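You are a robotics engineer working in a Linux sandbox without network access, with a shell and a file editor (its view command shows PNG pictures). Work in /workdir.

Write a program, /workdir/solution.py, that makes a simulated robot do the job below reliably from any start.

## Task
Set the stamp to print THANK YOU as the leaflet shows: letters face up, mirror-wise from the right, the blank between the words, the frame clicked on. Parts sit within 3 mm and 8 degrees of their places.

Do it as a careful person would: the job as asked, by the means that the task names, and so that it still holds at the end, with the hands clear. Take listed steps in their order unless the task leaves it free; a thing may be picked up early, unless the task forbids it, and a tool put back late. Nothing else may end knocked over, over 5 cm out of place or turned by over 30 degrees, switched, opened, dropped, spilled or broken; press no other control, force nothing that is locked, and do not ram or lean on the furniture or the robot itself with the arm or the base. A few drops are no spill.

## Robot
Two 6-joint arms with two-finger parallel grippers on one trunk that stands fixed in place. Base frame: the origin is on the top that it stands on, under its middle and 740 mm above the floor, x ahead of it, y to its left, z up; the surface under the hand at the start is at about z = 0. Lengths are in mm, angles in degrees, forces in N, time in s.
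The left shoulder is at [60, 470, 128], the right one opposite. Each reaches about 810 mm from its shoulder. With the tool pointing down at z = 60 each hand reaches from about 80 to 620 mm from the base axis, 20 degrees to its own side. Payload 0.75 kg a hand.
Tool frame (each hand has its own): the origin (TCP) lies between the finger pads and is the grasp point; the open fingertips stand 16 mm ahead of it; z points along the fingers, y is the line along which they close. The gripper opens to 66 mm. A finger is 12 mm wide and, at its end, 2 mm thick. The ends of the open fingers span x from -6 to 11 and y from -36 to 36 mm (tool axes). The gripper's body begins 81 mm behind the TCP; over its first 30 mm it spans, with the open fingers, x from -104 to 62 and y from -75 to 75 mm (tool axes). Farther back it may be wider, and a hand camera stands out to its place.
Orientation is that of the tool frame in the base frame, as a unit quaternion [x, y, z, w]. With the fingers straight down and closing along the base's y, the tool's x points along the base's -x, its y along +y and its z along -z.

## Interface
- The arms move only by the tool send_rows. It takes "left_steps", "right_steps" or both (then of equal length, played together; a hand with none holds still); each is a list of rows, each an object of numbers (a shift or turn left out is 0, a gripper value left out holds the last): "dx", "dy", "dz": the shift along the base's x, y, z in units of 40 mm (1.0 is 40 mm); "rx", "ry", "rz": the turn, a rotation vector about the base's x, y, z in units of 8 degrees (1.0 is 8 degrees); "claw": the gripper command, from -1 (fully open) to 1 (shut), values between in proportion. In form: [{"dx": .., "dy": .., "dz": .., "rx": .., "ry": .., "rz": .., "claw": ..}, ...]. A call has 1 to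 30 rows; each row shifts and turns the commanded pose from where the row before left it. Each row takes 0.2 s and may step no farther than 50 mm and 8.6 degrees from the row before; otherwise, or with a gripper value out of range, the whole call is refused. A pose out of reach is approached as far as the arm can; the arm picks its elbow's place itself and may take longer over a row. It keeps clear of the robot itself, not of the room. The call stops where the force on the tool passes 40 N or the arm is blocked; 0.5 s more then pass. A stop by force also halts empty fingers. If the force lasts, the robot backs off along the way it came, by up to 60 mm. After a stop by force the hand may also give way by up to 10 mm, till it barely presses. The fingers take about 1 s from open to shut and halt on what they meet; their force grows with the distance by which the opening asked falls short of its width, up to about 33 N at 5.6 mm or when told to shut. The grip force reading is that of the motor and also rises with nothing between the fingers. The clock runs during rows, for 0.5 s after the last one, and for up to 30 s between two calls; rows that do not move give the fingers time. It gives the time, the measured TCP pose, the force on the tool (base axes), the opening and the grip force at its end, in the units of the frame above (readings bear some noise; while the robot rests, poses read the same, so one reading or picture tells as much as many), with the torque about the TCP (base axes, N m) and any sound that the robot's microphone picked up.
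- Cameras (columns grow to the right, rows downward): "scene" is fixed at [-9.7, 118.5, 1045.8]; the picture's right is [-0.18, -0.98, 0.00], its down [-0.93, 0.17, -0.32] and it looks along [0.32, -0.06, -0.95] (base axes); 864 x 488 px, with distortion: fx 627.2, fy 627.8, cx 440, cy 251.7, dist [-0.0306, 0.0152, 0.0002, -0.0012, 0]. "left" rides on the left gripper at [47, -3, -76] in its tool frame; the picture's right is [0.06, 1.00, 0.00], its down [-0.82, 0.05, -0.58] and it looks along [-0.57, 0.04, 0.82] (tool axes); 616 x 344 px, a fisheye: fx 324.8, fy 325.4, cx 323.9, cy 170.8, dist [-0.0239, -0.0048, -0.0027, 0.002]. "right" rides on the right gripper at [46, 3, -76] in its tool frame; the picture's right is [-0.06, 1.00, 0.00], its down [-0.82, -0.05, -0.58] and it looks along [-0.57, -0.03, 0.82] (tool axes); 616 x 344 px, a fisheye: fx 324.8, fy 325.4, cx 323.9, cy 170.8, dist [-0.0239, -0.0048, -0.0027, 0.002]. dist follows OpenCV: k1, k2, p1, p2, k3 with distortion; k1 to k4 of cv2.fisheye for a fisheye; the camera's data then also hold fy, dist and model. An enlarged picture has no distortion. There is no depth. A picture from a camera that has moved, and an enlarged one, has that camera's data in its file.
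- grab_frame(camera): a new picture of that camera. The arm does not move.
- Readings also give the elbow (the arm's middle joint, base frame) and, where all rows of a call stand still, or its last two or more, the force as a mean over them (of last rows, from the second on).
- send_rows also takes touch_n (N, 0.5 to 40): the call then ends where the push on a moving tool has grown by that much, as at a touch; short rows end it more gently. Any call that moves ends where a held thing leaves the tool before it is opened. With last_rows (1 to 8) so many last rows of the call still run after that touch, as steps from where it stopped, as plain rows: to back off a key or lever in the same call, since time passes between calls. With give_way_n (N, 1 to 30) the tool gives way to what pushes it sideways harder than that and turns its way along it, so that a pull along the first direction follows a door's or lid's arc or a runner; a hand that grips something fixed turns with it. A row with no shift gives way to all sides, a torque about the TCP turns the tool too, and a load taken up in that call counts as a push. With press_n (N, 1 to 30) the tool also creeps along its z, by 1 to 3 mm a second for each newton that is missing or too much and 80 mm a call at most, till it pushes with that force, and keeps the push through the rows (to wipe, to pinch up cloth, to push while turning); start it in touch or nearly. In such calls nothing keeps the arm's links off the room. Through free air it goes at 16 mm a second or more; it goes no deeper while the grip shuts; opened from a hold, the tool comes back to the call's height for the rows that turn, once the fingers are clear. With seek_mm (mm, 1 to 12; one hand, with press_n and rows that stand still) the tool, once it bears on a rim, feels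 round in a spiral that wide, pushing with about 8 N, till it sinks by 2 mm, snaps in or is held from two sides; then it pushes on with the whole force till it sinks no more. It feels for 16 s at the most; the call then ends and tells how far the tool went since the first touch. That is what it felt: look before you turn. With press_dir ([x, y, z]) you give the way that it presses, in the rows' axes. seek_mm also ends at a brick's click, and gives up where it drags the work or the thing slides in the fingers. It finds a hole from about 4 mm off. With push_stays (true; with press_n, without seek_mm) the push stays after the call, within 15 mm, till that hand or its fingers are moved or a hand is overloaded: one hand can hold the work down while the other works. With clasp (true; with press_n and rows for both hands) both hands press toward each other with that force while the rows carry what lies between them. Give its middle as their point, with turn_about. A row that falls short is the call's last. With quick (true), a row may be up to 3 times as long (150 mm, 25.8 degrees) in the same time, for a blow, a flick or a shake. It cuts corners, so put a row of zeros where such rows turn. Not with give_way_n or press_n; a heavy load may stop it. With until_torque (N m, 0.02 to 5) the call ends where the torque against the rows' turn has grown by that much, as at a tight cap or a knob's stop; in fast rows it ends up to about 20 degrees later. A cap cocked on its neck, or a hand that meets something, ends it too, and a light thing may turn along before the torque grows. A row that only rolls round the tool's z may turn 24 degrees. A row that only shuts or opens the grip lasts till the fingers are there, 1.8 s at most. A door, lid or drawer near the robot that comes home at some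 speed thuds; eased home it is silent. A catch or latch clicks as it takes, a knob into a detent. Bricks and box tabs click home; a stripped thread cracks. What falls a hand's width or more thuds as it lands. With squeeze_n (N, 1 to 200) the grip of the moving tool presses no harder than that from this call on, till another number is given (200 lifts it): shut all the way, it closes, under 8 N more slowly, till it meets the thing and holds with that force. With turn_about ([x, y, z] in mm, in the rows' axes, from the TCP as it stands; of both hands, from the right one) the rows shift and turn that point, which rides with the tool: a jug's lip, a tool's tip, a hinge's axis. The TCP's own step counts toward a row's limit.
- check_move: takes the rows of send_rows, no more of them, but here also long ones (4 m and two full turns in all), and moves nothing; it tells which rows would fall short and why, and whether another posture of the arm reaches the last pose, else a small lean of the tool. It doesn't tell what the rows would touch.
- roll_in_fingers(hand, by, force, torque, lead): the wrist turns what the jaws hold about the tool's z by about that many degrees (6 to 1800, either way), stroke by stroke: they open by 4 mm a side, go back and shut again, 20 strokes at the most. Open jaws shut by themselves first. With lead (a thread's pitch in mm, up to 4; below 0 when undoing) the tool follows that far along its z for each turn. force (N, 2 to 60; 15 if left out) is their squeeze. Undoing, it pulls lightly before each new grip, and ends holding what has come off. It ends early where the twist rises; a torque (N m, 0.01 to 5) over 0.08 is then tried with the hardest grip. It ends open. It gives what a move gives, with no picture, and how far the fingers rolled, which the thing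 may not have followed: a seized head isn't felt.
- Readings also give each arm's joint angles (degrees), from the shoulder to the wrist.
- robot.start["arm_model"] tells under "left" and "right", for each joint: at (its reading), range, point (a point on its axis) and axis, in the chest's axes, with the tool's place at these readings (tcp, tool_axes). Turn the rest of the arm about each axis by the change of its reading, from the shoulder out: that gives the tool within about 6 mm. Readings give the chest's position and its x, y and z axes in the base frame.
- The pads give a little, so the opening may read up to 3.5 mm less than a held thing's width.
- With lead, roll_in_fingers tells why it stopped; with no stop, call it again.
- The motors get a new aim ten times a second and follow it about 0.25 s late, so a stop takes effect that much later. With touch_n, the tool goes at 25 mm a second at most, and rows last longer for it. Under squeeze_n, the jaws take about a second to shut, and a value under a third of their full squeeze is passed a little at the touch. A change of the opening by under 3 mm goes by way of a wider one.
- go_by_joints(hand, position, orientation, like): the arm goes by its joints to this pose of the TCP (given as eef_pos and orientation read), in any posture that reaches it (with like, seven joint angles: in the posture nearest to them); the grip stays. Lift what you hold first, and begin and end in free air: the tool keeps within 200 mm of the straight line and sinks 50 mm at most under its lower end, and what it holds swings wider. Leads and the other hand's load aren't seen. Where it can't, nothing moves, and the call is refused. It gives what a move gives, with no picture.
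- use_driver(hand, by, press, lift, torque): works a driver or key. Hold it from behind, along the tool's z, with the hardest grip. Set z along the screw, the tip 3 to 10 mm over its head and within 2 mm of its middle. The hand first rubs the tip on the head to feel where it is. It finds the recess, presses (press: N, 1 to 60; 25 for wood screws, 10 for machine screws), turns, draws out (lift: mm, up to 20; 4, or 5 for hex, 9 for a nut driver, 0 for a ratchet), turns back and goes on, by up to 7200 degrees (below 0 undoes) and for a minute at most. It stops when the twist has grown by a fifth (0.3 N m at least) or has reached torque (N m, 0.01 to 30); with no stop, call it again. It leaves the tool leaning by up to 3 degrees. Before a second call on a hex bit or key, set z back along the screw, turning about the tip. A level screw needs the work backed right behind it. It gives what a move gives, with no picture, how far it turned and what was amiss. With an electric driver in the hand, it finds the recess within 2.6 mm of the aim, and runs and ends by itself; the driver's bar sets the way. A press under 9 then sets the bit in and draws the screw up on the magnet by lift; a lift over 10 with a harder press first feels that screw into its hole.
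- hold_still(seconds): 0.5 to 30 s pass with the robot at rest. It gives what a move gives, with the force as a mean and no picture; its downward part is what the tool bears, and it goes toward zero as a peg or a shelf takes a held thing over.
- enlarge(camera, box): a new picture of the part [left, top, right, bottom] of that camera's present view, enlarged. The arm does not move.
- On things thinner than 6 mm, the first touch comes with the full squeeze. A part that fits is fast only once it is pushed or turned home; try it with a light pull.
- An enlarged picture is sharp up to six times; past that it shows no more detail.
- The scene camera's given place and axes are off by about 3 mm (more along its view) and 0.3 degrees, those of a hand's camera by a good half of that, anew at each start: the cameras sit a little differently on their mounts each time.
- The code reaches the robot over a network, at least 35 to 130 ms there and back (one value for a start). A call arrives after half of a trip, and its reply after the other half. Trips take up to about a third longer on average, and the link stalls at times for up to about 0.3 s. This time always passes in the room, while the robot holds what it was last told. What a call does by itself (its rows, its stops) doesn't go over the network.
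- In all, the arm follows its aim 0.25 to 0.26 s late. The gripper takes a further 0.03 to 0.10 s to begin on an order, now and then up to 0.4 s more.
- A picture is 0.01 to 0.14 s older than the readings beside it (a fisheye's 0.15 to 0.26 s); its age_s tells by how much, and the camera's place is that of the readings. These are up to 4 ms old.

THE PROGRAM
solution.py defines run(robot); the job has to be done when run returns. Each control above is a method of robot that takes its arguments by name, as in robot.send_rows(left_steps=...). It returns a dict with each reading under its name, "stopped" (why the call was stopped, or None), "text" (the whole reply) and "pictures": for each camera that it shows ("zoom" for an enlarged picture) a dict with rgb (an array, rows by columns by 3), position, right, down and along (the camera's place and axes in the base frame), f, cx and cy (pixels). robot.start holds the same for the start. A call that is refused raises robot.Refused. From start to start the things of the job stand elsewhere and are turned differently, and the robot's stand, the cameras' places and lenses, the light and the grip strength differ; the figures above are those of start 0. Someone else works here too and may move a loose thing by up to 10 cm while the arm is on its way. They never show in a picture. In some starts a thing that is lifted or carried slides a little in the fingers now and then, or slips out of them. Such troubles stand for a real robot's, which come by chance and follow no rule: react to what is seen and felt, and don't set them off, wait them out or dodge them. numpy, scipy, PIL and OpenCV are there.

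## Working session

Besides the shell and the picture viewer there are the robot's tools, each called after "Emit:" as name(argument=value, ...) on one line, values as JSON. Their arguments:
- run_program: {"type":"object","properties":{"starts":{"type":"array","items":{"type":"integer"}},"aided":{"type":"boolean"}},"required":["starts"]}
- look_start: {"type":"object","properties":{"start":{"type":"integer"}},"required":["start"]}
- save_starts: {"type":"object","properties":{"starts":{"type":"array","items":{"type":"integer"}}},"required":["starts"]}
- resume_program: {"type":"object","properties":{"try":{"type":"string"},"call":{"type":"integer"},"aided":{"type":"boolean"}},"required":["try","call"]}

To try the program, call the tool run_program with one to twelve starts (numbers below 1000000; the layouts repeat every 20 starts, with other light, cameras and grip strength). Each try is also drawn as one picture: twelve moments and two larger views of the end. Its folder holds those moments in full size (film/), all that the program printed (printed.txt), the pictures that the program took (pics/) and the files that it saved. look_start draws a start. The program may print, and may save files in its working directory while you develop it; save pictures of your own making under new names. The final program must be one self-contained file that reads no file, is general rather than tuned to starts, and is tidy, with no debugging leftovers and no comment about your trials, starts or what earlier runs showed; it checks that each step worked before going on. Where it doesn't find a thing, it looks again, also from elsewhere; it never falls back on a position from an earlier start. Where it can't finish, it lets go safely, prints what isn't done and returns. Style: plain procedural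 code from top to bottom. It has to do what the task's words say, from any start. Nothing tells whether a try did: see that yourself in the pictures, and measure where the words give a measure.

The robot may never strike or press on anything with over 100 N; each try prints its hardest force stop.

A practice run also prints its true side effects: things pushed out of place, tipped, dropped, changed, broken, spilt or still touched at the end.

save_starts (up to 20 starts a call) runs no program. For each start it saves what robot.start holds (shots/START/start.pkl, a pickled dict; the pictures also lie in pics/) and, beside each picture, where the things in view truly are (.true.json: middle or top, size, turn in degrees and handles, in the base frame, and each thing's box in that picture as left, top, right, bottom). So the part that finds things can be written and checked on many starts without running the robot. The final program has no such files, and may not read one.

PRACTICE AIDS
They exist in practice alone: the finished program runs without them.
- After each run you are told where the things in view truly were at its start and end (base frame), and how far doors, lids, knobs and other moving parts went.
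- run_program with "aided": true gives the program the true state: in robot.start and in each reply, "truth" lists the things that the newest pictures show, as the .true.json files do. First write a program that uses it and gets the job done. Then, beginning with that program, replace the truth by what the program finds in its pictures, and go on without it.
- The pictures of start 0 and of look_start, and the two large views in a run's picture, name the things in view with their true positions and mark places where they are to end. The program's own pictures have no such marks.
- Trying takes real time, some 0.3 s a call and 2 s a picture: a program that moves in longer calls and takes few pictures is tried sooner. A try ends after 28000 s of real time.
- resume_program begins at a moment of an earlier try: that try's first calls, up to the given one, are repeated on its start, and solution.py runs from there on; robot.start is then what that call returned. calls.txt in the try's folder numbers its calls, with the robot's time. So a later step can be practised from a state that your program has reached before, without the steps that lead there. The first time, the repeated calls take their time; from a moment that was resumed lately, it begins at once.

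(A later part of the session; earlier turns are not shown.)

```bash
cd /workdir && cat dev/src/70_job.py; cat dev/trace.py
```

```text
# ---------------------------------------------------------------- looking with the hands

def look_from(job, point, distance, margin, arms=None, **wishes):
    """Take a hand camera to where it sees a point; gives the arm and the picture."""
    plan = plan_look(job, point, distance, arms or job.arms, **wishes)
    if plan is None:
        return None, None
    travel(job, plan.arm, plan.poses[0], opening=FULL_OPENING, rest=1)
    return plan.arm, hand_view(job, plan.arm, [point], margin)


def calibrate_arm(job, arm):
    """Learn the bias of an arm's joints from its view of the holder or the frame."""
    landmarks = [(holder_shape(job.seated), job.holder), (frame_shape(), job.frame and job.frame.pose)]
    for part, T in landmarks:
        view = None if T is None else look_from(job, T[:3, 3], 170, 200, [arm])[1]
        if view:
            found = locate(view, part, turned(T, range(-10, 11, 2)), 70, tries=6, peaks=2, detail=.4)
            found = refine(view, part, found.pose, 8)
            if merit(found) > .6:
                learn_bias(arm, found.pose, T, (3, 3, 3, 1, 1, 1))
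                return


def search_further(job):
    """Look with a hand camera at the next part of the table, for all that is still missing."""
    if not job.unsearched:
        job.searches += 1
        raise Mishap("something is missing")
    place = job.unsearched.pop(0)
    arm, view = look_from(job, place, 200, 200)
    if view:
        if job.leaflet is None:
            find_leaflet(job, view)
        nearby = place + grid(110, ((-110, -110), (110, 110)))
        find_holder_and_frame(job, view, nearby, lambda part, T: view)
        if job.holder is not None or not job.seated:
            for block in blocks_in(job, view, job.last_seen is not None):
                note_block(job, block)


def update_holder(job, view, reach, slack=FREE):
    """Fit the holder near its known pose. Its pockets repeat, so a wide search also tries it shifted along them."""
    part = holder_shape(job.seated)
    found = refine(view, part, job.holder, reach, slack, (-3, 0, 3) if reach > 5 else (0,))
    if reach > 5:
        shifted = [found.pose @ pose(PITCH * count * EX) for count in range(-5, 6) if count]
        rival = locate(view, part, shifted, 2, slack, 2)
        found = rival if rival.score > found.score + .03 else found
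    if found.score < .5:
        raise Mishap("the holder has moved")
    job.holder = found.pose


def level_by(job, arm, T, expected, points):
    """Learn the arm's bias from a thing seen at T, if it rests on level ground; gives its corrected pose."""
    ups = [EZ] if points is FRAME_CORNERS else [turn(tilt)[2] for tilt in RESTING_TILTS]
    up = T[:3, :3] @ min(ups, key=lambda way: angle(way, T[2, :3]))
    level = moved(T, np.r_[0, 0, 0, np.degrees(np.cross(up, EZ))])
    lowest, ground = apply(level, points)[:, 2].min(), surface(job, T[:3, 3])
    if points is FRAME_CORNERS and lowest > ground + BATTEN_HEIGHT / 2:
        ground += BATTEN_HEIGHT
    if angle(up, EZ) > 4 or abs(lowest - ground) > 7:
        return T
    shift = (expected - T)[:3, 3] * [1, 1, 0]
    doubt = 3 if norm(shift) < 9 else 100
    return learn_bias(arm, T, pose(shift) @ lying_on(ground, level, points), (doubt, doubt, 1.5, .5, .5, 5))


def examine_block(job, arm, view, block):
    """Replace what is known of a block by what a close view shows there; gives the new entry, or None."""
    middle = middle_of(block.pose)
    if norm(np.maximum(abs(apply(inv(job.holder), middle)[:2]) - (104, 20), 0)) < 8:
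        update_holder(job, view, 8)
    hide_behind_parts(job, view)
    place = np.r_[middle[:2], surface(job, middle)]
    guesses = [[block.pose], resting_poses(place)] if middle[2] < place[2] + 22 else [[block.pose]]
    found = unseated(job, view, find_blocks(view, guesses, 25, FREE))
    if not found or found[0].score < .78:
        found = distinct(view, found + unseated(job, view, find_blocks(view, [any_poses(middle)], 25, LOOSE)))
    if not found:
        job.blocks = [other for other in job.blocks if other is not block]
        job.last_seen = place
        return None
    new = min(found, key=lambda other: norm(middle_of(other.pose) - middle) - 20 * (other.name == block.name))
    if new.name in SYMMETRIC:
        new.pose = nearer_way_round(new.pose, block.pose)
    new.pose, new.checked = level_by(job, arm, new.pose, block.pose, BLOCK_CORNERS), True
    if new.clarity > .6:
        new.clarity = 1.
    note_block(job, new)
    job.blocks = [other for other in job.blocks if other is not block]
    return new


def examine_frame(job, arm, view):
    found = refine(view, frame_shape(), job.frame.pose, 20, yaws=(-4, 0, 4))
    if found.score < .65:
        raise Mishap("the frame has moved")
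    job.frame = Record(name="frame", pose=level_by(job, arm, found.pose, job.frame.pose, FRAME_CORNERS))
    return job.frame


def seats_of(name):
    goal = FRAME_SEAT if name == "frame" else seat(WORD.index(name))
    return [goal, goal @ spin(180 * EZ)] if name in SYMMETRIC else [goal]


def seat_error(job, thing):
    """The shift and the turn by which a thing is off its seat, in the holder's axes."""
    errors = [difference(inv(job.holder) @ thing.pose, goal) for goal in seats_of(thing.name)]
    return min(errors, key=norm)


def is_seated(job, thing):
    error = seat_error(job, thing)
    return norm(error[:2]) < 2.5 and error[2] < 3 and norm(error[3:]) < 8


def settle_account(job, block):
    """Count a block as seated if it is; else it stays among the loose ones."""
    if block.name in WORD and is_seated(job, block):
        job.seated = tuple(sorted({*job.seated, WORD.index(block.name)}))
        job.blocks = [other for other in job.blocks if other is not block]
        job.last_seen = None
        return True
    return False


def check_letters(job):
    """Look along the whole row; a letter that is not plainly in its pocket is dealt with anew."""
    for indices in ((0, 1, 2, 3), (4, 5, 6, 7, 8)):
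        middle = np.mean([middle_of(job.holder @ seat(index)) for index in indices], axis=0)
        arm, view = look_from(job, middle, 100, 65, along=job.holder[:3, 0])
        if view is None:
            continue
        update_holder(job, view, 8)
        for index in indices:
            view.covers = [(holder_shape(tuple(set(job.seated) - {index})), job.holder)]
            found = fit(view, block_shape(WORD[index]), job.holder @ seat(index), (2, 2, 1, 2, 2, 2))
            block = Record(name=WORD[index], pose=found.pose, clarity=1., checked=True)
            if found.score < .5 or not is_seated(job, block):
                job.seated = tuple(other for other in job.seated if other != index)
                job.blocks.append(block)
    job.row_checked = len(job.seated) == len(WORD)


# ---------------------------------------------------------------- handling the parts

def grasp(job, arm, thing, grip):
    """Close the fingers on a thing that has just been looked at; tells whether they hold it."""
    goal = thing.pose @ grip.pose
    glide(job, arm, goal @ pose(-22 * EZ), opening=grip.opening, rest=1)
    glide(job, arm, goal, stride=8, rest=1, free=False)
    held = inv(tool_pose(arm)) @ thing.pose
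    send(job, arm, [], opening=0, rest=4)
    if abs(arm.opening - grip.width) > 3:
        let_go(job, arm, grip.opening)
        return False
    held[1, 3] -= apply(held, corners_of(thing).mean(0))[1]
    arm.load, arm.held, arm.grip = thing, held, grip
    job.blocks = [other for other in job.blocks if other is not thing]
    return True


def let_go(job, arm, opening):
    """Open the fingers and draw them back; what they held is entered where it was left."""
    thing, arm.load = arm.load, None
    if thing:
        thing.pose = tool_pose(arm) @ arm.held
        job.blocks += [thing] * (thing is not job.frame)
    send(job, arm, [], opening=opening, rest=2)
    glide(job, arm, tool_pose(arm) @ pose(-38 * EZ), rest=2, free=False)


def find_load(job, arm, view):
    """See how the load sits in the fingers."""
    tool, part = tool_pose(arm), shape_of(arm.load)
    found = locate(view, part, [tool @ arm.held], 3)
    if found.score < .75:
        pivot = tool @ pose((3, 0, 8))
        slid = [pivot @ pose(depth * EZ) @ spin(tilt * EY) @ inv(pivot) @ tool @ arm.held
                for depth, tilt in product((-3, 0, 3, 6), (-20, -10, -4, 0, 4, 10, 20))]
        found = max(found, locate(view, part, slid, 6, tries=6), key=lambda fitted: fitted.score)
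    if found.score < .5 or abs(arm.opening - arm.grip.width) > 3:
        raise Mishap("the load has shifted")
    arm.load.pose, arm.held = found.pose, inv(tool) @ found.pose


def compare_with_seat(job, arm, goal, reach):
    """See the load and the holder in one picture; gives the load's error from its seat."""
    thing = arm.load
    around = corners((-30, 0, 12), (30, 0, 12)) * (2.5 if reach > 5 else 1, 1, 1)
    view = hand_view(job, arm, np.vstack([apply(tool_pose(arm) @ arm.held, corners_of(thing)),
                                          apply(job.holder @ goal, around)]), 20)
    view.covers = [(holder_shape(job.seated), job.holder)] * (reach < 5)
    find_load(job, arm, view)
    view.covers = [(shape_of(thing), thing.pose)]
    update_holder(job, view, reach, (10, 10, 10, .3, .3, 5) if thing is job.frame else FREE)
    return seat_error(job, thing)


def insert(job, arm, goal):
    """Lower the load onto its seat and let go; tells whether it went down."""
    thing = arm.load
    first_touch = LETTER_HEIGHT - POCKET_DEPTH if thing is job.frame else POCKET_DEPTH

    def above(height):
        return job.holder @ pose(height * EZ) @ goal

    travel(job, arm, above(first_touch + 27) @ inv(arm.held), rest=2)
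    compare_with_seat(job, arm, goal, 9)
    for _ in range(4):
        glide(job, arm, above(first_touch + 6.5) @ inv(arm.held), stride=8, rest=2)
        error = compare_with_seat(job, arm, goal, 4)
        if norm(error[:2]) > .8 and error[2] > first_touch + 3.5:
            steer(job, arm, [above(first_touch + 3)], rest=2)
            error = compare_with_seat(job, arm, goal, 4)
        if norm(error[:2]) < 2.5 and error[2] > first_touch - 6:
            steer(job, arm, [above(height) for height in np.arange(first_touch + 1.4, 1.5, -3.1)], rest=2, free=False)
            error = compare_with_seat(job, arm, goal, 4)
        if norm(error[:2]) < 2.5 and error[2] < 6.5:
            let_go(job, arm, arm.grip.opening)
            return True
        glide(job, arm, raised(tool_pose(arm), max(10, first_touch + 20 - error[2])), free=False)
    return False


def set_down(job, arm, rest):
    """Leave the load at rest in a free place."""
    thing = arm.load
    travel(job, arm, raised(release_pose(thing, rest, arm.held)[0], 20), rest=2)
    find_load(job, arm, hand_view(job, arm, apply(tool_pose(arm) @ arm.held, corners_of(thing)), 20))
    glide(job, arm, raised(release_pose(thing, rest, arm.held)[0], -1.5), stride=6, rest=2, free=False)
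    let_go(job, arm, arm.grip.opening)
    thing.pose = rest


def set_aside(job, arm):
    """Get rid of the load in the easiest free place, in whichever way it will rest there."""
    thing, options = arm.load, []
    for rest in free_poses(job, thing, RESTING_TILTS[:1] if thing is job.frame else RESTING_TILTS[:5]):
        tool, tip = release_pose(thing, rest, arm.held)
        options.append((tip + 40 * (rest[2, 2] < .9), arm, arm.grip.opening, (tool,), rest))
    plan = cheapest(obstacles(job, thing), options)
    if plan is None:
        raise Mishap("there is no free place")
    set_down(job, arm, plan.detail)


def move_on(job, thing):
    """Take a thing one step toward its seat: there, or to a place from which that is easier."""
    seats = seats_of(thing.name) if thing.name else []
    plan = plan_move(job, thing, seats)
    if plan is None:
        job.searches += 1
        raise Mishap(f"there is no way to grip the {thing.name or 'block'}")
    arm, grip = plan.arm, plan.detail.grip
    travel(job, arm, thing.pose @ grip.pose @ LOOK_BACK, opening=min(grip.opening + 14, FULL_OPENING), rest=1)
    view = hand_view(job, arm, apply(thing.pose, corners_of(thing)), 32)
    seen = examine_frame(job, arm, view) if thing is job.frame else examine_block(job, arm, view, thing)
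    if seen is None:
        raise Mishap("a block has moved")
    change = difference(seen.pose, thing.pose)
    if settle_account(job, seen) or seen.name != thing.name or norm(change[:3]) > 12 or norm(change[3:]) > 14:
        return
    if clearance(obstacles(job, seen), seen.pose @ grip.pose, grip.opening) < .2 or not grasp(job, arm, seen, grip):
        return
    if plan.detail.seat is None:
        set_down(job, arm, plan.detail.rest)
    elif insert(job, arm, plan.detail.seat):
        confirm_seat(job, arm, seen)
    else:
        set_aside(job, arm)


def confirm_seat(job, arm, thing):
    """After letting go, see where the thing has come to rest."""
    expected = nearer_way_round(job.holder @ seats_of(thing.name)[0], thing.pose)
    view = hand_view(job, arm, apply(expected, corners_of(thing)), 35)
    view.covers = [(shape_of(thing), expected)]
    update_holder(job, view, 4, (10, 10, 10, .3, .3, 5))
    view.covers = [(holder_shape(job.seated), job.holder)]
    expected = nearer_way_round(job.holder @ seats_of(thing.name)[0], thing.pose)
    found = locate(view, shape_of(thing), [raised(expected, height) for height in (0, 5, 10)], 2, (3, 3, 3, 3, 3, 3))
    thing.pose = found.pose
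    if found.score > .55:
        settle_account(job, thing)


def advance_letter(job, name):
    """Take the next step toward seating a letter: find it, make sure of it, or move it."""
    named = [block for block in job.blocks if block.name == name]
    unchecked = sorted((block for block in job.blocks if not block.checked), key=lambda block: block.clarity)
    unreadable = [block for block in job.blocks if block.checked and block.name is None]
    spares_found = SPARES <= {block.name for block in job.blocks if block.clarity > .8}
    if named:
        block = max(named, key=lambda other: other.clarity)
        if block.clarity > .8 or block.checked or block.pose[2, 2] > .9:
            return move_on(job, block)
        return inspect(job, block)
    if unchecked and unchecked[0].clarity < .8:
        return inspect(job, unchecked[0])
    if unreadable and spares_found:
        return move_on(job, unreadable[0])
    if unchecked and not job.unsearched:
        return inspect(job, unchecked[0])
    return search_further(job)


def inspect(job, block):
    """Look at a block's letter from close by."""
    block.checked = True
    arm, view = look_from(job, middle_of(block.pose), 75, 45, facing=block.pose[:3, 2])
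    seen = view and examine_block(job, arm, view, block)
    if seen:
        settle_account(job, seen)


def press_frame(job):
    """Press on both rails of the frame, in the middle and then toward its ends, till it clicks."""
    for x, force in ((0, 10), (0, 20), (55, 14), (-55, 14)):
        top = job.holder @ FRAME_SEAT @ pose((x, 0, 0))
        options = [(abs(pitch) + 10 * (arm is not job.busy) + .05 * norm(difference(T, tool_pose(arm))[3:]), arm, 26,
                    (raised(T, 6),), T) for arm, yaw, pitch in product(job.arms, (0, 180), (0, -12, 12, -22, 22))
                   for T in [top @ pose(axes=turn(yaw * EZ) @ turn(pitch * EY) @ DOWN) @ pose((-3, 0, -16))]]
        plan = cheapest(obstacles(job, job.frame), options)
        if plan and not job.clicked:
            arm = plan.arm
            travel(job, arm, raised(plan.detail, 30), opening=26, rest=1)
            glide(job, arm, raised(plan.detail, 3), stride=8, rest=1, free=False)
            send(job, arm, [], rest=8, press_n=force, press_dir=[0, 0, -1])
            arm.command = forward(arm, arm.joints)[0]
            glide(job, arm, raised(tool_pose(arm), 70), free=False)
            park(job, arm)
            go_home(job, arm)


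def advance_frame(job):
    error = seat_error(job, job.frame)
    if norm(error[:2]) < 4 and error[2] < 9 and norm(error[3:]) < 7 and not job.pressed:
        job.pressed = True
        press_frame(job)
    else:
        job.pressed = False
        move_on(job, job.frame)


def recover(job):
    """After a mishap: rise, get out of the way, look at everything again and put down what is still held."""
    arm = job.busy
    if arm:
        if arm.load and arm.opening < arm.grip.width - 5:
            job.last_seen, arm.load = tool_pose(arm)[:3, 3] * [1, 1, 0], None
        glide(job, arm, at_carrying_height(raised(tool_pose(arm), 5)), free=False)
        park(job, arm)
    survey(job, thorough=job.last_seen is not None)
    for arm in job.arms:
        if arm.load:
            set_aside(job, arm)
    job.upset = job.row_checked = False


def next_step(job):
    missing = [name for index, name in enumerate(WORD) if index not in job.seated]
    if job.upset:
        recover(job)
    elif job.holder is None or job.frame is None:
        search_further(job)
    elif missing:
        advance_letter(job, missing[0])
    elif not job.row_checked:
        check_letters(job)
    else:
        advance_frame(job)


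def start_job(robot):
    job = Record(robot=robot, arms=[make_arm(robot.start, hand) for hand in ("left", "right")], busy=None,
                 scene=make_view(robot.start["pictures"]["scene"]), levelling=np.eye(4),
                 board=None, leaflet=None, holder=None, frame=None, blocks=[], seated=(),
                 unsearched=[], last_seen=None, searches=0,
                 upset=False, row_checked=False, pressed=False, clicked=False)
    for arm in job.arms:
        go_home(job, arm)
        calibrate_mount(job, arm)
    level_scene(job)
    survey(job, thorough=False)
    for arm in job.arms:
        calibrate_arm(job, arm)
    return job


def run(robot):
    job = start_job(robot)
    for _ in range(120):
        if job.clicked or job.searches > 3:
            break
        try:
            next_step(job)
        except Mishap as mishap:
            print("Looking again:", mishap)
            job.upset = True
    if job.busy:
        park(job, job.busy)
    missing = [name for index, name in enumerate(WORD) if index not in job.seated]
    if job.clicked and not missing:
        print("The stamp is set to THANK YOU and the frame is clicked on.")
    else:
        print("Not done:", ", ".join(missing + ["the frame"] * (not job.clicked)))


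# ================= DEV ONLY
import pickle, traceback, time, copy
np.set_printoptions(precision=1, suppress=True, linewidth=200)
DEV = Record(calls=0, t=0, depth=0, view=None, views=0, truth={}, log=[], cpu0=time.process_time(), states=[], job=None)
def say(*a):
    with open('log.txt','a') as f: print(f"[{DEV.calls:3d} {DEV.t:6.1f}s cpu{time.process_time()-DEV.cpu0:5.0f}]"+'  '*DEV.depth, *a, file=f)
class Recorder:
    def __init__(s, robot): s.robot=robot; s.start=robot.start; s.Refused=robot.Refused
    def __getattr__(s, name):
        def call(**kw):
            r=getattr(s.robot,name)(**kw)
            DEV.calls+=1; DEV.t=r.get('time_s',DEV.t)
            for t in r.get('truth') or []: DEV.truth[t['name']]=t
            k={a:b for a,b in r.items() if a!='pictures'}
            k['pictures']={c:{a:(b if a!='rgb' else cv2.imencode('.png',b)[1]) for a,b in p.items()} for c,p in (r.get('pictures') or {}).items() if c=='zoom'}
            DEV.log.append((name,kw,k))
            if r.get('stopped'): say('STOPPED',r['stopped'])
            for l in r.get('text','').split('\n'):
                if 'heard' in l: say('HEARD',l)
            return r
        return call
def overlay(name, view, items):
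    im=view.image.astype(np.uint8).copy()
    im[cv2.morphologyEx(view.masked,cv2.MORPH_GRADIENT,np.ones((2,2),np.uint8))>0]=(255,255,0)
    covers,view.covers=view.covers,[]
    for part,T in items:
        P,px,n,w=visible_edges(view,part,T)
        for u in px[in_sight(view,P)]: cv2.circle(im,(int(u[0]*16),int(u[1]*16)),14,(0,255,0),-1,cv2.LINE_AA,4)
    view.covers=covers
    cv2.imwrite(f'o{DEV.calls:03d}_{name}.jpg',im[:,:,::-1])
def P(T):
    if T is None: return 'None'
    return f"{T[:3,3]} h{heading(T):.1f} z{np.round(T[:3,2],2).tolist()}"
def B(b):
    if b is None: return 'None'
    return f"{b.name} {P(b.pose)} cl{getattr(b,'clarity',0):.2f} sc{getattr(b,'score',0):.2f}"
def all_parts(job):
    return known_parts(job)+[(shape_of(a.load),a.load.pose) for a in job.arms if a.load and a.load is not job.frame]
def wrap(name, before=None, after=None):
    f=globals()[name]
    def g(*a,**k):
        if before: say(name, before(*a,**k))
        DEV.depth+=1
        try: r=f(*a,**k)
        finally: DEV.depth-=1
        if after:
            m=after(r,*a,**k)
            if m is not None: say('=',name, m)
        return r
    globals()[name]=g
def setview(r,*a,**k): DEV.view=r
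wrap('hand_view',after=setview)
def ov(name):
    overlay(name,DEV.view,all_parts(DEV.job)); return ''
def a_survey(r,job,*a,**k):
    DEV.job=job
    say('holder',P(job.holder)); say('frame',B(job.frame)); say('leaflet',P(job.leaflet)); say('board',P(job.board))
    for b in job.blocks: say('  ',B(b))
    return ''
wrap('survey',lambda *a,**k:'',a_survey)
wrap('calibrate_arm',lambda job,arm:arm.hand,lambda r,job,arm:f"bias {arm.bias} mount {arm.mount[:3,3]}"+ov('calib'))
wrap('search_further',lambda job:job.unsearched[:1],lambda r,job:ov('search'))
wrap('inspect',lambda job,b:B(b))
wrap('move_on',lambda job,b:B(b))
wrap('plan_move',None,lambda r,*a:'None' if r is None else f"{r.arm.hand} cost {r.cost:.0f} seat {r.detail.seat is not None} grip {P(r.detail.grip.pose)} tool {P(r.poses[0])} -> {P(r.poses[1])}")
wrap('examine_block',None,lambda r,job,arm,*a:B(r)+f" bias {arm.bias}"+ov('exam'))
wrap('examine_frame',None,lambda r,job,arm,*a:B(r)+f" bias {arm.bias}"+ov('examf'))
wrap('grasp',None,lambda r,job,arm,*a:f"{r} open {arm.opening} tool {P(tool_pose(arm))}")
wrap('insert',lambda *a:'',lambda r,*a:r)
wrap('set_down',lambda job,arm,rest:P(rest),lambda r,*a:ov('setdown'))
wrap('set_aside',lambda *a:'')
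wrap('compare_with_seat',None,lambda r,job,arm,goal,reach:f"err {r} held {difference(arm.held,inv(arm.grip.pose))} holder {P(job.holder)} sc {DEV.sc[-3:]}"+ov('cmp'))
DEV.sc=[]
def a_sc(r,*a,**k): DEV.sc=DEV.sc[-5:]+[round(float(r.score),2)]
wrap('refine',None,a_sc); wrap('locate',None,a_sc)
wrap('confirm_seat',None,lambda r,job,arm,t:f"{seat_error(job,t)} seated {job.seated} sc {DEV.sc[-3:]}"+ov('conf'))
wrap('check_letters',lambda *a:'',lambda r,job:f"{job.seated}"+ov('row'))
wrap('press_frame',lambda *a:'',lambda r,job:job.clicked)
wrap('recover',lambda *a:'')
def b_step(job):
    DEV.job=job
    s=copy.copy(job); s.robot=None; s.scene=None
    DEV.states.append((DEV.calls,pickle.dumps(s)))
    return '-'*20
_next=next_step
def next_step(job):
    b_step(job)
    try: _next(job)
    except Mishap as m:
        say('MISHAP',m)
        try: ov('mishap')
        except Exception: pass
        raise
    if DEV.t>LIMIT: raise SystemError('time limit')
LIMIT=1500
_run=run
def run(robot):
    try: _run(Recorder(robot))
    except Exception:
        say(traceback.format_exc()); print(traceback.format_exc()[-700:])
    finally:
        print('time',DEV.t,'calls',DEV.calls,'cpu',round(time.process_time()-DEV.cpu0))
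        st={a:b for a,b in robot.start.items()}
        pickle.dump((st,DEV.log,DEV.states),open('log.pkl','wb'))
```

```bash
cd /workdir && cat dev/lib.py dev/replay.py dev/jd.py dev/lg.sh dev/build.py dev/sheet.py; ls runs; df -h . | tail -1
```

```text
import sys; sys.path.insert(0,'/workdir/dev')
from core import *
import pickle,json,glob,time
exec(open('/workdir/dev/devlib.py').read().split('class Recorder')[0]); exec('def overlay'+open('/workdir/dev/devlib.py').read().split('def overlay')[1].split('def grip')[0])
def undist_scene(p):
    K=np.array([[p['f'],0,p['cx']],[0,p['fy'],p['cy']],[0,0,1]]); K2=K.copy(); K2[1,1]=p['f']
    q=dict(p); q['rgb']=cv2.undistort(p['rgb'],K,np.array(p['dist']),None,K2); return q
def truths(s):
    T={}
    for f in sorted(glob.glob(f'/workdir/shots/{s%20}/pics/*.true.json')):
        d=json.load(open(f)); d=d if isinstance(d,list) else d.get('things',d)
        for t in d: T[t['name']]=t
    return T
def pic(p):
    p=dict(p); p['rgb']=cv2.imdecode(p['rgb'],1); return p
def wrap(a,m=360): return (a+m/2)%m-m/2
class Fake:
    """scene camera from the tiles of run 005"""
    def __init__(s,n):
        s.start=pickle.load(open(f'/workdir/shots/{n}/start.pkl','rb')); s.truth,am,log=pickle.load(open(f'/workdir/runs/005_start{n}/log.pkl','rb'))
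        s.full=undist_scene([e[3] for e in log if e[0]=='pic' and e[2]=='full'][0]); s.tiles=[e[3] for e in log if e[0]=='pic' and e[2]=='tile']; s.n=0
    def enlarge(s,camera,box):
        s.n+=1; p=s.full; w=max(box[2]-box[0],(box[3]-box[1])*16/9); k=864/w; c=np.array([box[0]+box[2],box[1]+box[3]])/2
        q=dict(p,f=p['f']*k,cx=431.5+(p['cx']-c[0])*k,cy=242.5+(p['cy']-c[1])*k); im=np.zeros((486,864,3),np.uint8)
        for t in [p]+s.tiles:
            z=q['f']/t['f']; src=t['rgb'] if z>.8 else cv2.GaussianBlur(t['rgb'],(0,0),.4/z)
            M=np.float32([[z,0,q['cx']-z*t['cx']],[0,z,q['cy']-z*t['cy']]]); m=np.zeros(src.shape[:2],np.uint8); m[2:-2,2:-2]=1
            m=cv2.warpAffine(m,M,(864,486),flags=0)>0; im[m]=cv2.warpAffine(src,M,(864,486),flags=cv2.INTER_CUBIC)[m]
        q['rgb']=im; return dict(pictures=dict(zoom=q))
def views(*runs,kind=None):
    out=[]
    for run in runs:
        for d in pickle.load(open(f'/workdir/runs/{run}/views.pkl','rb')):
            if kind is None or d['kind'] in kind: out.append(Record(**d))
    return out
def view_of(d):
    return Record(camera=d.camera,image=cv2.imdecode(d.png,1).astype(np.float32),blurred={},maps={},focal=d.focal,centre=d.centre,masked=cv2.imdecode(d.mask,0),covers=[])
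R10=('010_start0','010_start1','010_start3','010_start6')
"""replay.py run core : collects the hand views of a run with the poses fitted in them -> runs/RUN/views.pkl"""
import sys,pickle,importlib,cv2,numpy as np
run=sys.argv[1]; C=importlib.import_module(sys.argv[2])
st,log,states=pickle.load(open(f'/workdir/runs/{run}/log.pkl','rb'))
class Stop(Exception): pass
class Replay:
    def __init__(s,n): s.n=n; s.start=st
    def __getattr__(s,name):
        def call(**kw):
            if s.n>=len(log) or log[s.n][0]!=name or kw.get('camera')=='scene': raise Stop
            r=dict(log[s.n][2]); r['pictures']={c:dict(p,rgb=cv2.imdecode(p['rgb'],1)) for c,p in r['pictures'].items()}; s.n+=1; return r
        return call
out=[]; last={}
hv=C.hand_view
def hand_view(job,arm,*a,**k):
    v=hv(job,arm,*a,**k); last.update(v=v,n=job.robot.n,hand=arm.hand,tool=C.tool_pose(arm),opening=arm.opening); return v
C.hand_view=hand_view
def hook(name,thing):
    f=getattr(C,name)
    def g(job,*a,**k):
        before=job.holder; t0=thing(job,*a); p0=t0 and t0.pose; seated=job.seated; r=None
        try: r=f(job,*a,**k); return r
        finally:
            t=r if name.startswith('examine') else thing(job,*a); v=last['v']
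            out.append(dict(kind=name,n=last['n'],hand=last['hand'],tool=last['tool'],opening=last['opening'],png=log[last['n']-1][2]['pictures']['zoom']['rgb'],camera=v.camera,focal=v.focal,centre=v.centre,mask=cv2.imencode('.png',v.masked)[1],
              holder0=before,holder=job.holder,seated=seated,name=t and t.name,pose=t and t.pose,pose0=p0,board=job.board,run=run))
    setattr(C,name,g)
hook('compare_with_seat',lambda job,arm,*a:arm.load); hook('confirm_seat',lambda job,arm,t:t); hook('examine_block',lambda job,arm,v,b:b); hook('examine_frame',lambda job,*a:job.frame)
hook('check_letters',lambda job:None); hook('search_further',lambda job:None)
for n,s in states:
    job=pickle.loads(s)
    if job.upset or n>int(sys.argv[3]): continue
    job.robot=Replay(n)
    try: C.next_step(job)
    except (Stop,C.Mishap): pass
    except Exception as e: print(n,repr(e))
pickle.dump(out,open(f'/workdir/runs/{run}/views.pkl','wb')); print(run,len(out))
from lib import *
def load(run):
    st,log,states=pickle.load(open(f'/workdir/runs/{run}/log.pkl','rb')); return st,log,states
def jointdata(run):
    st,log,_=load(run); arms={h:make_arm(st,h) for h in ('left','right')}; out=[]
    for n,(name,kw,r) in enumerate(log):
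        if name=='go_by_joints':
            a=arms[kw['hand']]; a.command=pose(kw['position'],Rotation.from_quat(kw['orientation']).as_matrix()); take_reading(a,r); a.cj=inverse(a,a.command,a.joints)
        elif name=='send_rows':
            h='left' if 'left_steps' in kw else 'right'; a=arms[h]; q0=a.joints.copy(); cs=[a.cj]
            for row in kw[h+'_steps']:
                a.command=moved(a.command,np.array([row[k] for k in ("dx","dy","dz","rx","ry","rz")])*[40,40,40,8,8,8]); a.cj=inverse(a,a.command,a.cj); cs.append(a.cj)
            take_reading(a,r)
            out.append(Record(n=n+1,hand=h,q0=q0,q1=a.joints.copy(),cs=np.array(cs),t=r['time_s'],stop=r['stopped'],T=forward(a,a.joints)[0],J=forward(a,a.joints)[1],force=r[h+'_wrist_force'],open=a.opening,kw=kw))
            if r['stopped'] or 'press_n' in kw: a.command=forward(a,a.joints)[0]; a.cj=a.joints.copy()
    return out
if __name__=='__main__':
    np.set_printoptions(precision=2,suppress=True,linewidth=200)
    for d in jointdata(sys.argv[1]):
        if int(sys.argv[2])<=d.n<=int(sys.argv[3]):
            print(d.n,d.hand[0],len(d.cs)-1,'dq',(d.q1-d.q0)[:5],'dc',(d.cs[-1]-d.cs[0])[:5],'c-q',(d.cs[-1]-d.q1)[:5],'z',d.T[2,3].round(1))
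#!/bin/bash
# lg.sh run from to [pattern]
sed -E 's/cpu +[0-9]+//; s/ +/ /g; s/\[ /[/g; s/compare_with_seat/cmp/; s/examine_/ex_/; s/ holder \[[^]]*\] h[-0-9.]+ z\[[^]]*\] sc/ sc/; s/z\[-?0.0, -?0.0, 1.0\]/up/g' runs/$1/log.txt | awk -v a=${2:-0} -v b=${3:-99999} '{n=$1; gsub(/\[/,"",n); if (n+0>=a && n+0<=b) print}' | grep -v -E '^\[[0-9 .s]+\] (leaflet|board|[A-Z] \[|blank \[|= survey|insert $|= set_down)' | grep -E "${4:-.}" | cut -c1-190
import sys,glob
tail=sys.argv[1:]
src=''.join(open(f).read() for f in sorted(glob.glob('/workdir/dev/src/[0-9]*.py')))
open('/workdir/dev/core.py','w').write(src)
if tail!=['none']:
    open('/workdir/solution.py','w').write(src+''.join(open('/workdir/dev/'+t).read() for t in tail))
import sys,cv2,numpy as np
out,cols,size=sys.argv[1],int(sys.argv[2]),int(sys.argv[3])
ims=[]
for f in sys.argv[4:]:
    im=cv2.imread(f); im=cv2.resize(im,(size,int(size*im.shape[0]/im.shape[1])),interpolation=cv2.INTER_AREA)
    cv2.putText(im,f.split('/')[-1][:-4],(4,14),0,.5,(255,255,0),1); ims.append(im)
h=max(i.shape[0] for i in ims); ims=[np.pad(i,((0,h-i.shape[0]),(0,0),(0,0))) for i in ims]
while len(ims)%cols: ims.append(ims[0]*0)
cv2.imwrite('/workdir/v/'+out+'.png',np.vstack([np.hstack(ims[i:i+cols]) for i in range(0,len(ims),cols)]))
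002_start3
003_start4
004_start4
005_start1
005_start11
005_start14
005_start18
005_start3
005_start7
006_start5
006_start6
007_start6
008_start6
009_start0
009_start1
009_start6
010_start0
010_start1
010_start3
010_start6
/dev/vda        252G  3.3G   78G   5% /
```

```bash
cd /workdir && dev/lg.sh 010_start0 0 140
```

```text
[6 4.4s ] survey 
[18 4.4s ] holder [241.9 -103.3 30.2] h-6.8 z[-0.01, 0.01, 1.0]
[18 4.4s ] frame frame [387.6 -25.3 17.8] h89.7 z[-0.01, 0.02, 1.0] cl0.00 sc0.00
[18 4.4s ] None [472.1 -96.2 7. ] h-11.5 z[0.78, 0.63, 0.0] cl0.00 sc0.83
[18 4.4s ] calibrate_arm left
[20 43.6s ] = calibrate_arm bias [0.1 0.6 0.5 -0.9 -1.4 -0. ] mount [44.4 -1.9 -72.4]
[20 43.6s ] calibrate_arm right
[23 51.3s ] = calibrate_arm bias [0.2 -0. 0. 0.7 -0.7 -0. ] mount [46.1 2.9 -78.9]
[23 51.3s ] move_on T [461.4 -364.6 9. ] h-178.6 up cl1.00 sc0.90
[23 51.3s ] = plan_move right cost 8 seat True grip [-3. 0. 31.5] h-0.0 z[0.0, 0.0, -1.0] tool [464.4 -364.5 40.5] h-178.6 z[0.0, 0.0, -1.0] -> [313.3 -111.5 52.6] h-6.8 z[0.01, -0.01, -1.0]
[25 55.3s ] = ex_block T [462.6 -365.4 -0. ] h-176.9 up cl1.00 sc0.86 bias [0.3 -0.2 0.2 0.9 -0.7 -0. ]
[28 60.5s ] = grasp True open 13.9 tool [464.7 -364.8 31.8] h-176.8 z[0.0, 0.0, -1.0]
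[30 67.1s ] = cmp err [1.1 0.3 35.1 0.2 -1.5 -0.2] held [-1.3 0. -1.9 -0.3 0.7 -0.2] sc [0.78, 0.78, 0.62]
[32 69.4s ] = cmp err [-0.4 -0.3 11.8 0.3 -0. 0.1] held [-1.4 0.1 -2. -0.3 0.5 -0.1] sc [0.78, 0.78, 0.78]
[34 71.6s ] = cmp err [1.1 1. 0.5 2.7 -0.2 -0.4] held [-1.3 -1. -2.3 1.9 0.4 0.5] sc [0.85, 0.75, 0.75]
[36 75.6s ] = insert True
[37 75.6s ] = confirm_seat [0.9 -0.5 1.5 0.4 0.5 -0. ] seated (0,) sc [0.77, 0.77, 0.9]
[37 75.6s ] move_on H [310.6 343.8 0. ] h132.2 up cl1.00 sc0.91
[37 75.6s ] = plan_move left cost 37 seat False grip [0. 3. 31.5] h-90.0 z[0.0, 0.0, -1.0] tool [308.4 341.7 31.5] h42.2 z[-0.0, -0.0, -1.0] -> [183.2 32.1 31.5] h120.0 z[0.0, 0.0, -1.0]
[40 90.0s ] = ex_block H [313. 346.5 0.3] h133.1 up cl1.00 sc0.98 bias [0.1 0.4 1. -0.5 -1.7 0.1]
[43 95.0s ] = grasp True open 12.9 tool [312.3 347. 31.3] h43.9 z[-0.0, 0.0, -1.0]
[43 95.0s ] set_down [181.7 34.7 0. ] h-150.0 up
[48 103.9s ] move_on H [181.7 34.7 0. ] h-150.0 up cl1.00 sc0.98
[48 103.9s ] = plan_move right cost 8 seat True grip [-3. 0. 31.5] h-0.0 z[0.0, 0.0, -1.0] tool [184.3 36.2 31.5] h-150.0 z[0.0, 0.0, -1.0] -> [292.8 -108. 51.9] h-6.8 z[-0.0, -0.02, -1.0]
[51 111.7s ] = ex_block H [182.1 33.3 -0.4] h-150.3 z[-0.01, 0.0, 1.0] cl1.00 sc0.93 bias [0.1 -0.3 0.2 1.3 -0.8 -0.2]
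[54 117.1s ] = grasp True open 13.9 tool [184.4 35.5 29.1] h-150.1 z[0.0, -0.0, -1.0]
[56 123.1s ] = cmp err [1.3 -0.5 33.6 -0.6 -0.8 -0. ] held [-0.9 -0.1 -4. -0.1 0.5 -0.1] sc [0.78, 0.78, 0.65]
[58 125.5s ] = cmp err [-0.5 0. 13.3 0.5 0.2 0.1] held [-1. -0.1 -4.4 0.2 -0.1 0.3] sc [0.79, 0.8, 0.8]
[60 127.7s ] = cmp err [0.1 0.1 -0.9 -0.4 1.2 0.4] held [-1.7 0.1 -4.2 -0.5 -1.1 -0.3] sc [0.78, 0.75, 0.75]
[62 131.7s ] = insert True
[63 131.7s ] = confirm_seat [1. 0.2 0.7 0. 1. -0.3] seated (0, 1) sc [0.79, 0.79, 0.85]
[63 131.7s ] move_on A [433.8 -14.7 9. ] h-3.1 up cl1.00 sc0.92
[63 131.7s ] = plan_move right cost 36 seat True grip [-1.5 0. 31.8] h180.0 z[0.41, 0.0, -0.91] tool [432.3 -14.6 40.8] h176.9 z[0.41, -0.02, -0.91] -> [275.8 -105. 54.1] h173.4 z[0.4, -0.06
[65 138.1s ] = ex_block A [432.1 -14. 8.2] h-3.8 z[-0.02, 0.0, 1.0] cl1.00 sc0.71 bias [-0.2 -0.3 0.1 2. -0.5 -0.4]
[68 145.1s ] = grasp True open 13.9 tool [430.4 -13.2 41.2] h176.2 z[0.43, -0.03, -0.9]
[70 147.9s ] = cmp err [-2.8 2.1 32.2 1. 1.3 2.8] held [-1.2 0.2 -0.4 -1.6 2. -1.5] sc [0.82, 0.82, 0.52]
[72 149.9s ] = cmp err [0.5 -0.7 15.8 0. -0.4 0.1] held [-1. 0.1 -1.1 -1.4 1.5 -1.6] sc [0.7, 0.81, 0.81]
[74 151.6s ] = cmp err [-0.5 0.5 11.2 0. -0.3 -0.5] held [-1. 0. -1.1 -0.9 1.4 -1.3] sc [0.73, 0.79, 0.79]
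[76 154.0s ] MISHAP the load has shifted
[76 154.0s ] recover 
[78 158.7s ] survey 
[90 158.7s ] holder [241.8 -102.9 31.5] h-6.8 z[-0.01, 0.01, 1.0]
[90 158.7s ] frame frame [387.7 -25.3 17.6] h-90.3 z[-0.01, 0.03, 1.0] cl0.00 sc0.00
[90 158.7s ] None [472.1 -96.2 7. ] h-19.7 z[0.78, 0.63, 0.0] cl0.00 sc0.83
[90 158.7s ] set_aside 
[90 158.7s ] set_down [181.7 104. 0. ] h60.0 up
[95 202.0s ] move_on A [181.7 104. 0. ] h60.0 up cl1.00 sc0.71
[95 202.0s ] = plan_move right cost 22 seat True grip [-0.4 0. 31.9] h180.0 z[0.31, 0.0, -0.95] tool [181.5 103.7 31.9] h-120.0 z[0.15, 0.27, -0.95] -> [278.6 -107. 53.6] h173.4 z[0.31, -0.0
[97 203.7s ] = ex_block A [180. 105.6 -0.6] h60.5 up cl1.00 sc0.90 bias [-0.3 -0.5 0.2 1.8 -0.5 -0.6]
[100 208.6s ] = grasp True open 13.9 tool [179.9 106.8 32.7] h-119.6 z[0.14, 0.27, -0.95]
[102 212.3s ] = cmp err [0.2 0.2 35.2 -0.3 -0.7 0.5] held [-1.2 -0.3 -1.1 0.1 0.4 -0.1] sc [0.81, 0.81, 0.55]
[104 214.4s ] = cmp err [-2.3 1.3 16.7 0.7 -0.2 -0.2] held [-1. -0.1 -1.8 -0.1 -0. -0.2] sc [0.79, 0.77, 0.77]
[106 216.3s ] = cmp err [0.4 0.6 11.3 0.5 -0.9 -0.1] held [-1. -0.1 -1.9 -0.1 -0.1 -0. ] sc [0.79, 0.77, 0.77]
[108 218.6s ] = cmp err [-0.1 1.3 11. 1.2 -1.2 0.4] held [-1. -0.1 -1.9 -0. -0.1 -0.2] sc [0.75, 0.75, 0.75]
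[111 221.4s ] = cmp err [0.2 2.8 13. 0.2 -0. 1.1] held [-1. -0.1 -2. 0.1 -0.1 0. ] sc [0.77, 0.81, 0.81]
[114 224.1s ] = cmp err [1. -0.3 11.6 0.1 0. 0.7] held [-1.1 -0.1 -1.6 -0.1 0.1 -0.1] sc [0.8, 0.79, 0.79]
[116 226.3s ] = cmp err [2.7 2.8 11.5 0.8 -0.5 -0.4] held [-1.1 -0.3 -1.7 0.4 0.1 0.1] sc [0.76, 0.8, 0.8]
[119 229.1s ] = cmp err [2.2 0.2 11.8 -0.1 -0. -0. ] held [-1.1 -0.3 -1.6 0.4 0.1 0. ] sc [0.79, 0.8, 0.8]
[121 231.2s ] = cmp err [1.8 3.1 11.8 1. -0.5 -0. ] held [-1. -0.3 -2.1 0.4 -0.2 -0. ] sc [0.77, 0.8, 0.8]
[122 232.4s ] = insert False
[122 232.4s ] set_aside 
[122 232.4s ] set_down [181.7 104. 0. ] h90.0 up
[127 242.8s ] move_on A [181.7 104. 0. ] h90.0 up cl1.00 sc0.90
[127 242.8s ] = plan_move right cost 21 seat True grip [-0.4 0. 31.9] h180.0 z[0.31, 0.0, -0.95] tool [181.7 103.6 31.9] h-90.0 z[0.0, 0.31, -0.95] -> [281.2 -109.4 54.4] h171.7 z[0.3, -0.06
[129 244.2s ] = ex_block A [182.1 105.7 0.3] h90.5 z[0.0, 0.01, 1.0] cl1.00 sc0.92 bias [-0.4 -0.7 0.5 1.9 -1.2 -1.1]
[132 249.4s ] = grasp True open 13.9 tool [182.2 108.2 33.3] h-88.9 z[-0.0, 0.3, -0.95]
[134 254.1s ] = cmp err [0.5 -0.7 37.1 0.3 -0. 0.1] held [1.4 0.2 -3. -0.9 0.1 -0. ] sc [0.83, 0.83, 0.54]
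[136 256.4s ] = cmp err [-0.1 0.1 13.3 0.2 -1.1 0.1] held [0.8 0.2 -2.6 -1. -1. 0.1] sc [0.82, 0.81, 0.81]
[138 258.6s ] = cmp err [-1.7 -0.2 -0.1 0.2 -0.6 0.4] held [1.3 0.2 -3.2 -0.9 -0.4 -0.1] sc [0.77, 0.75, 0.75]
[140 262.2s ] = insert True
```

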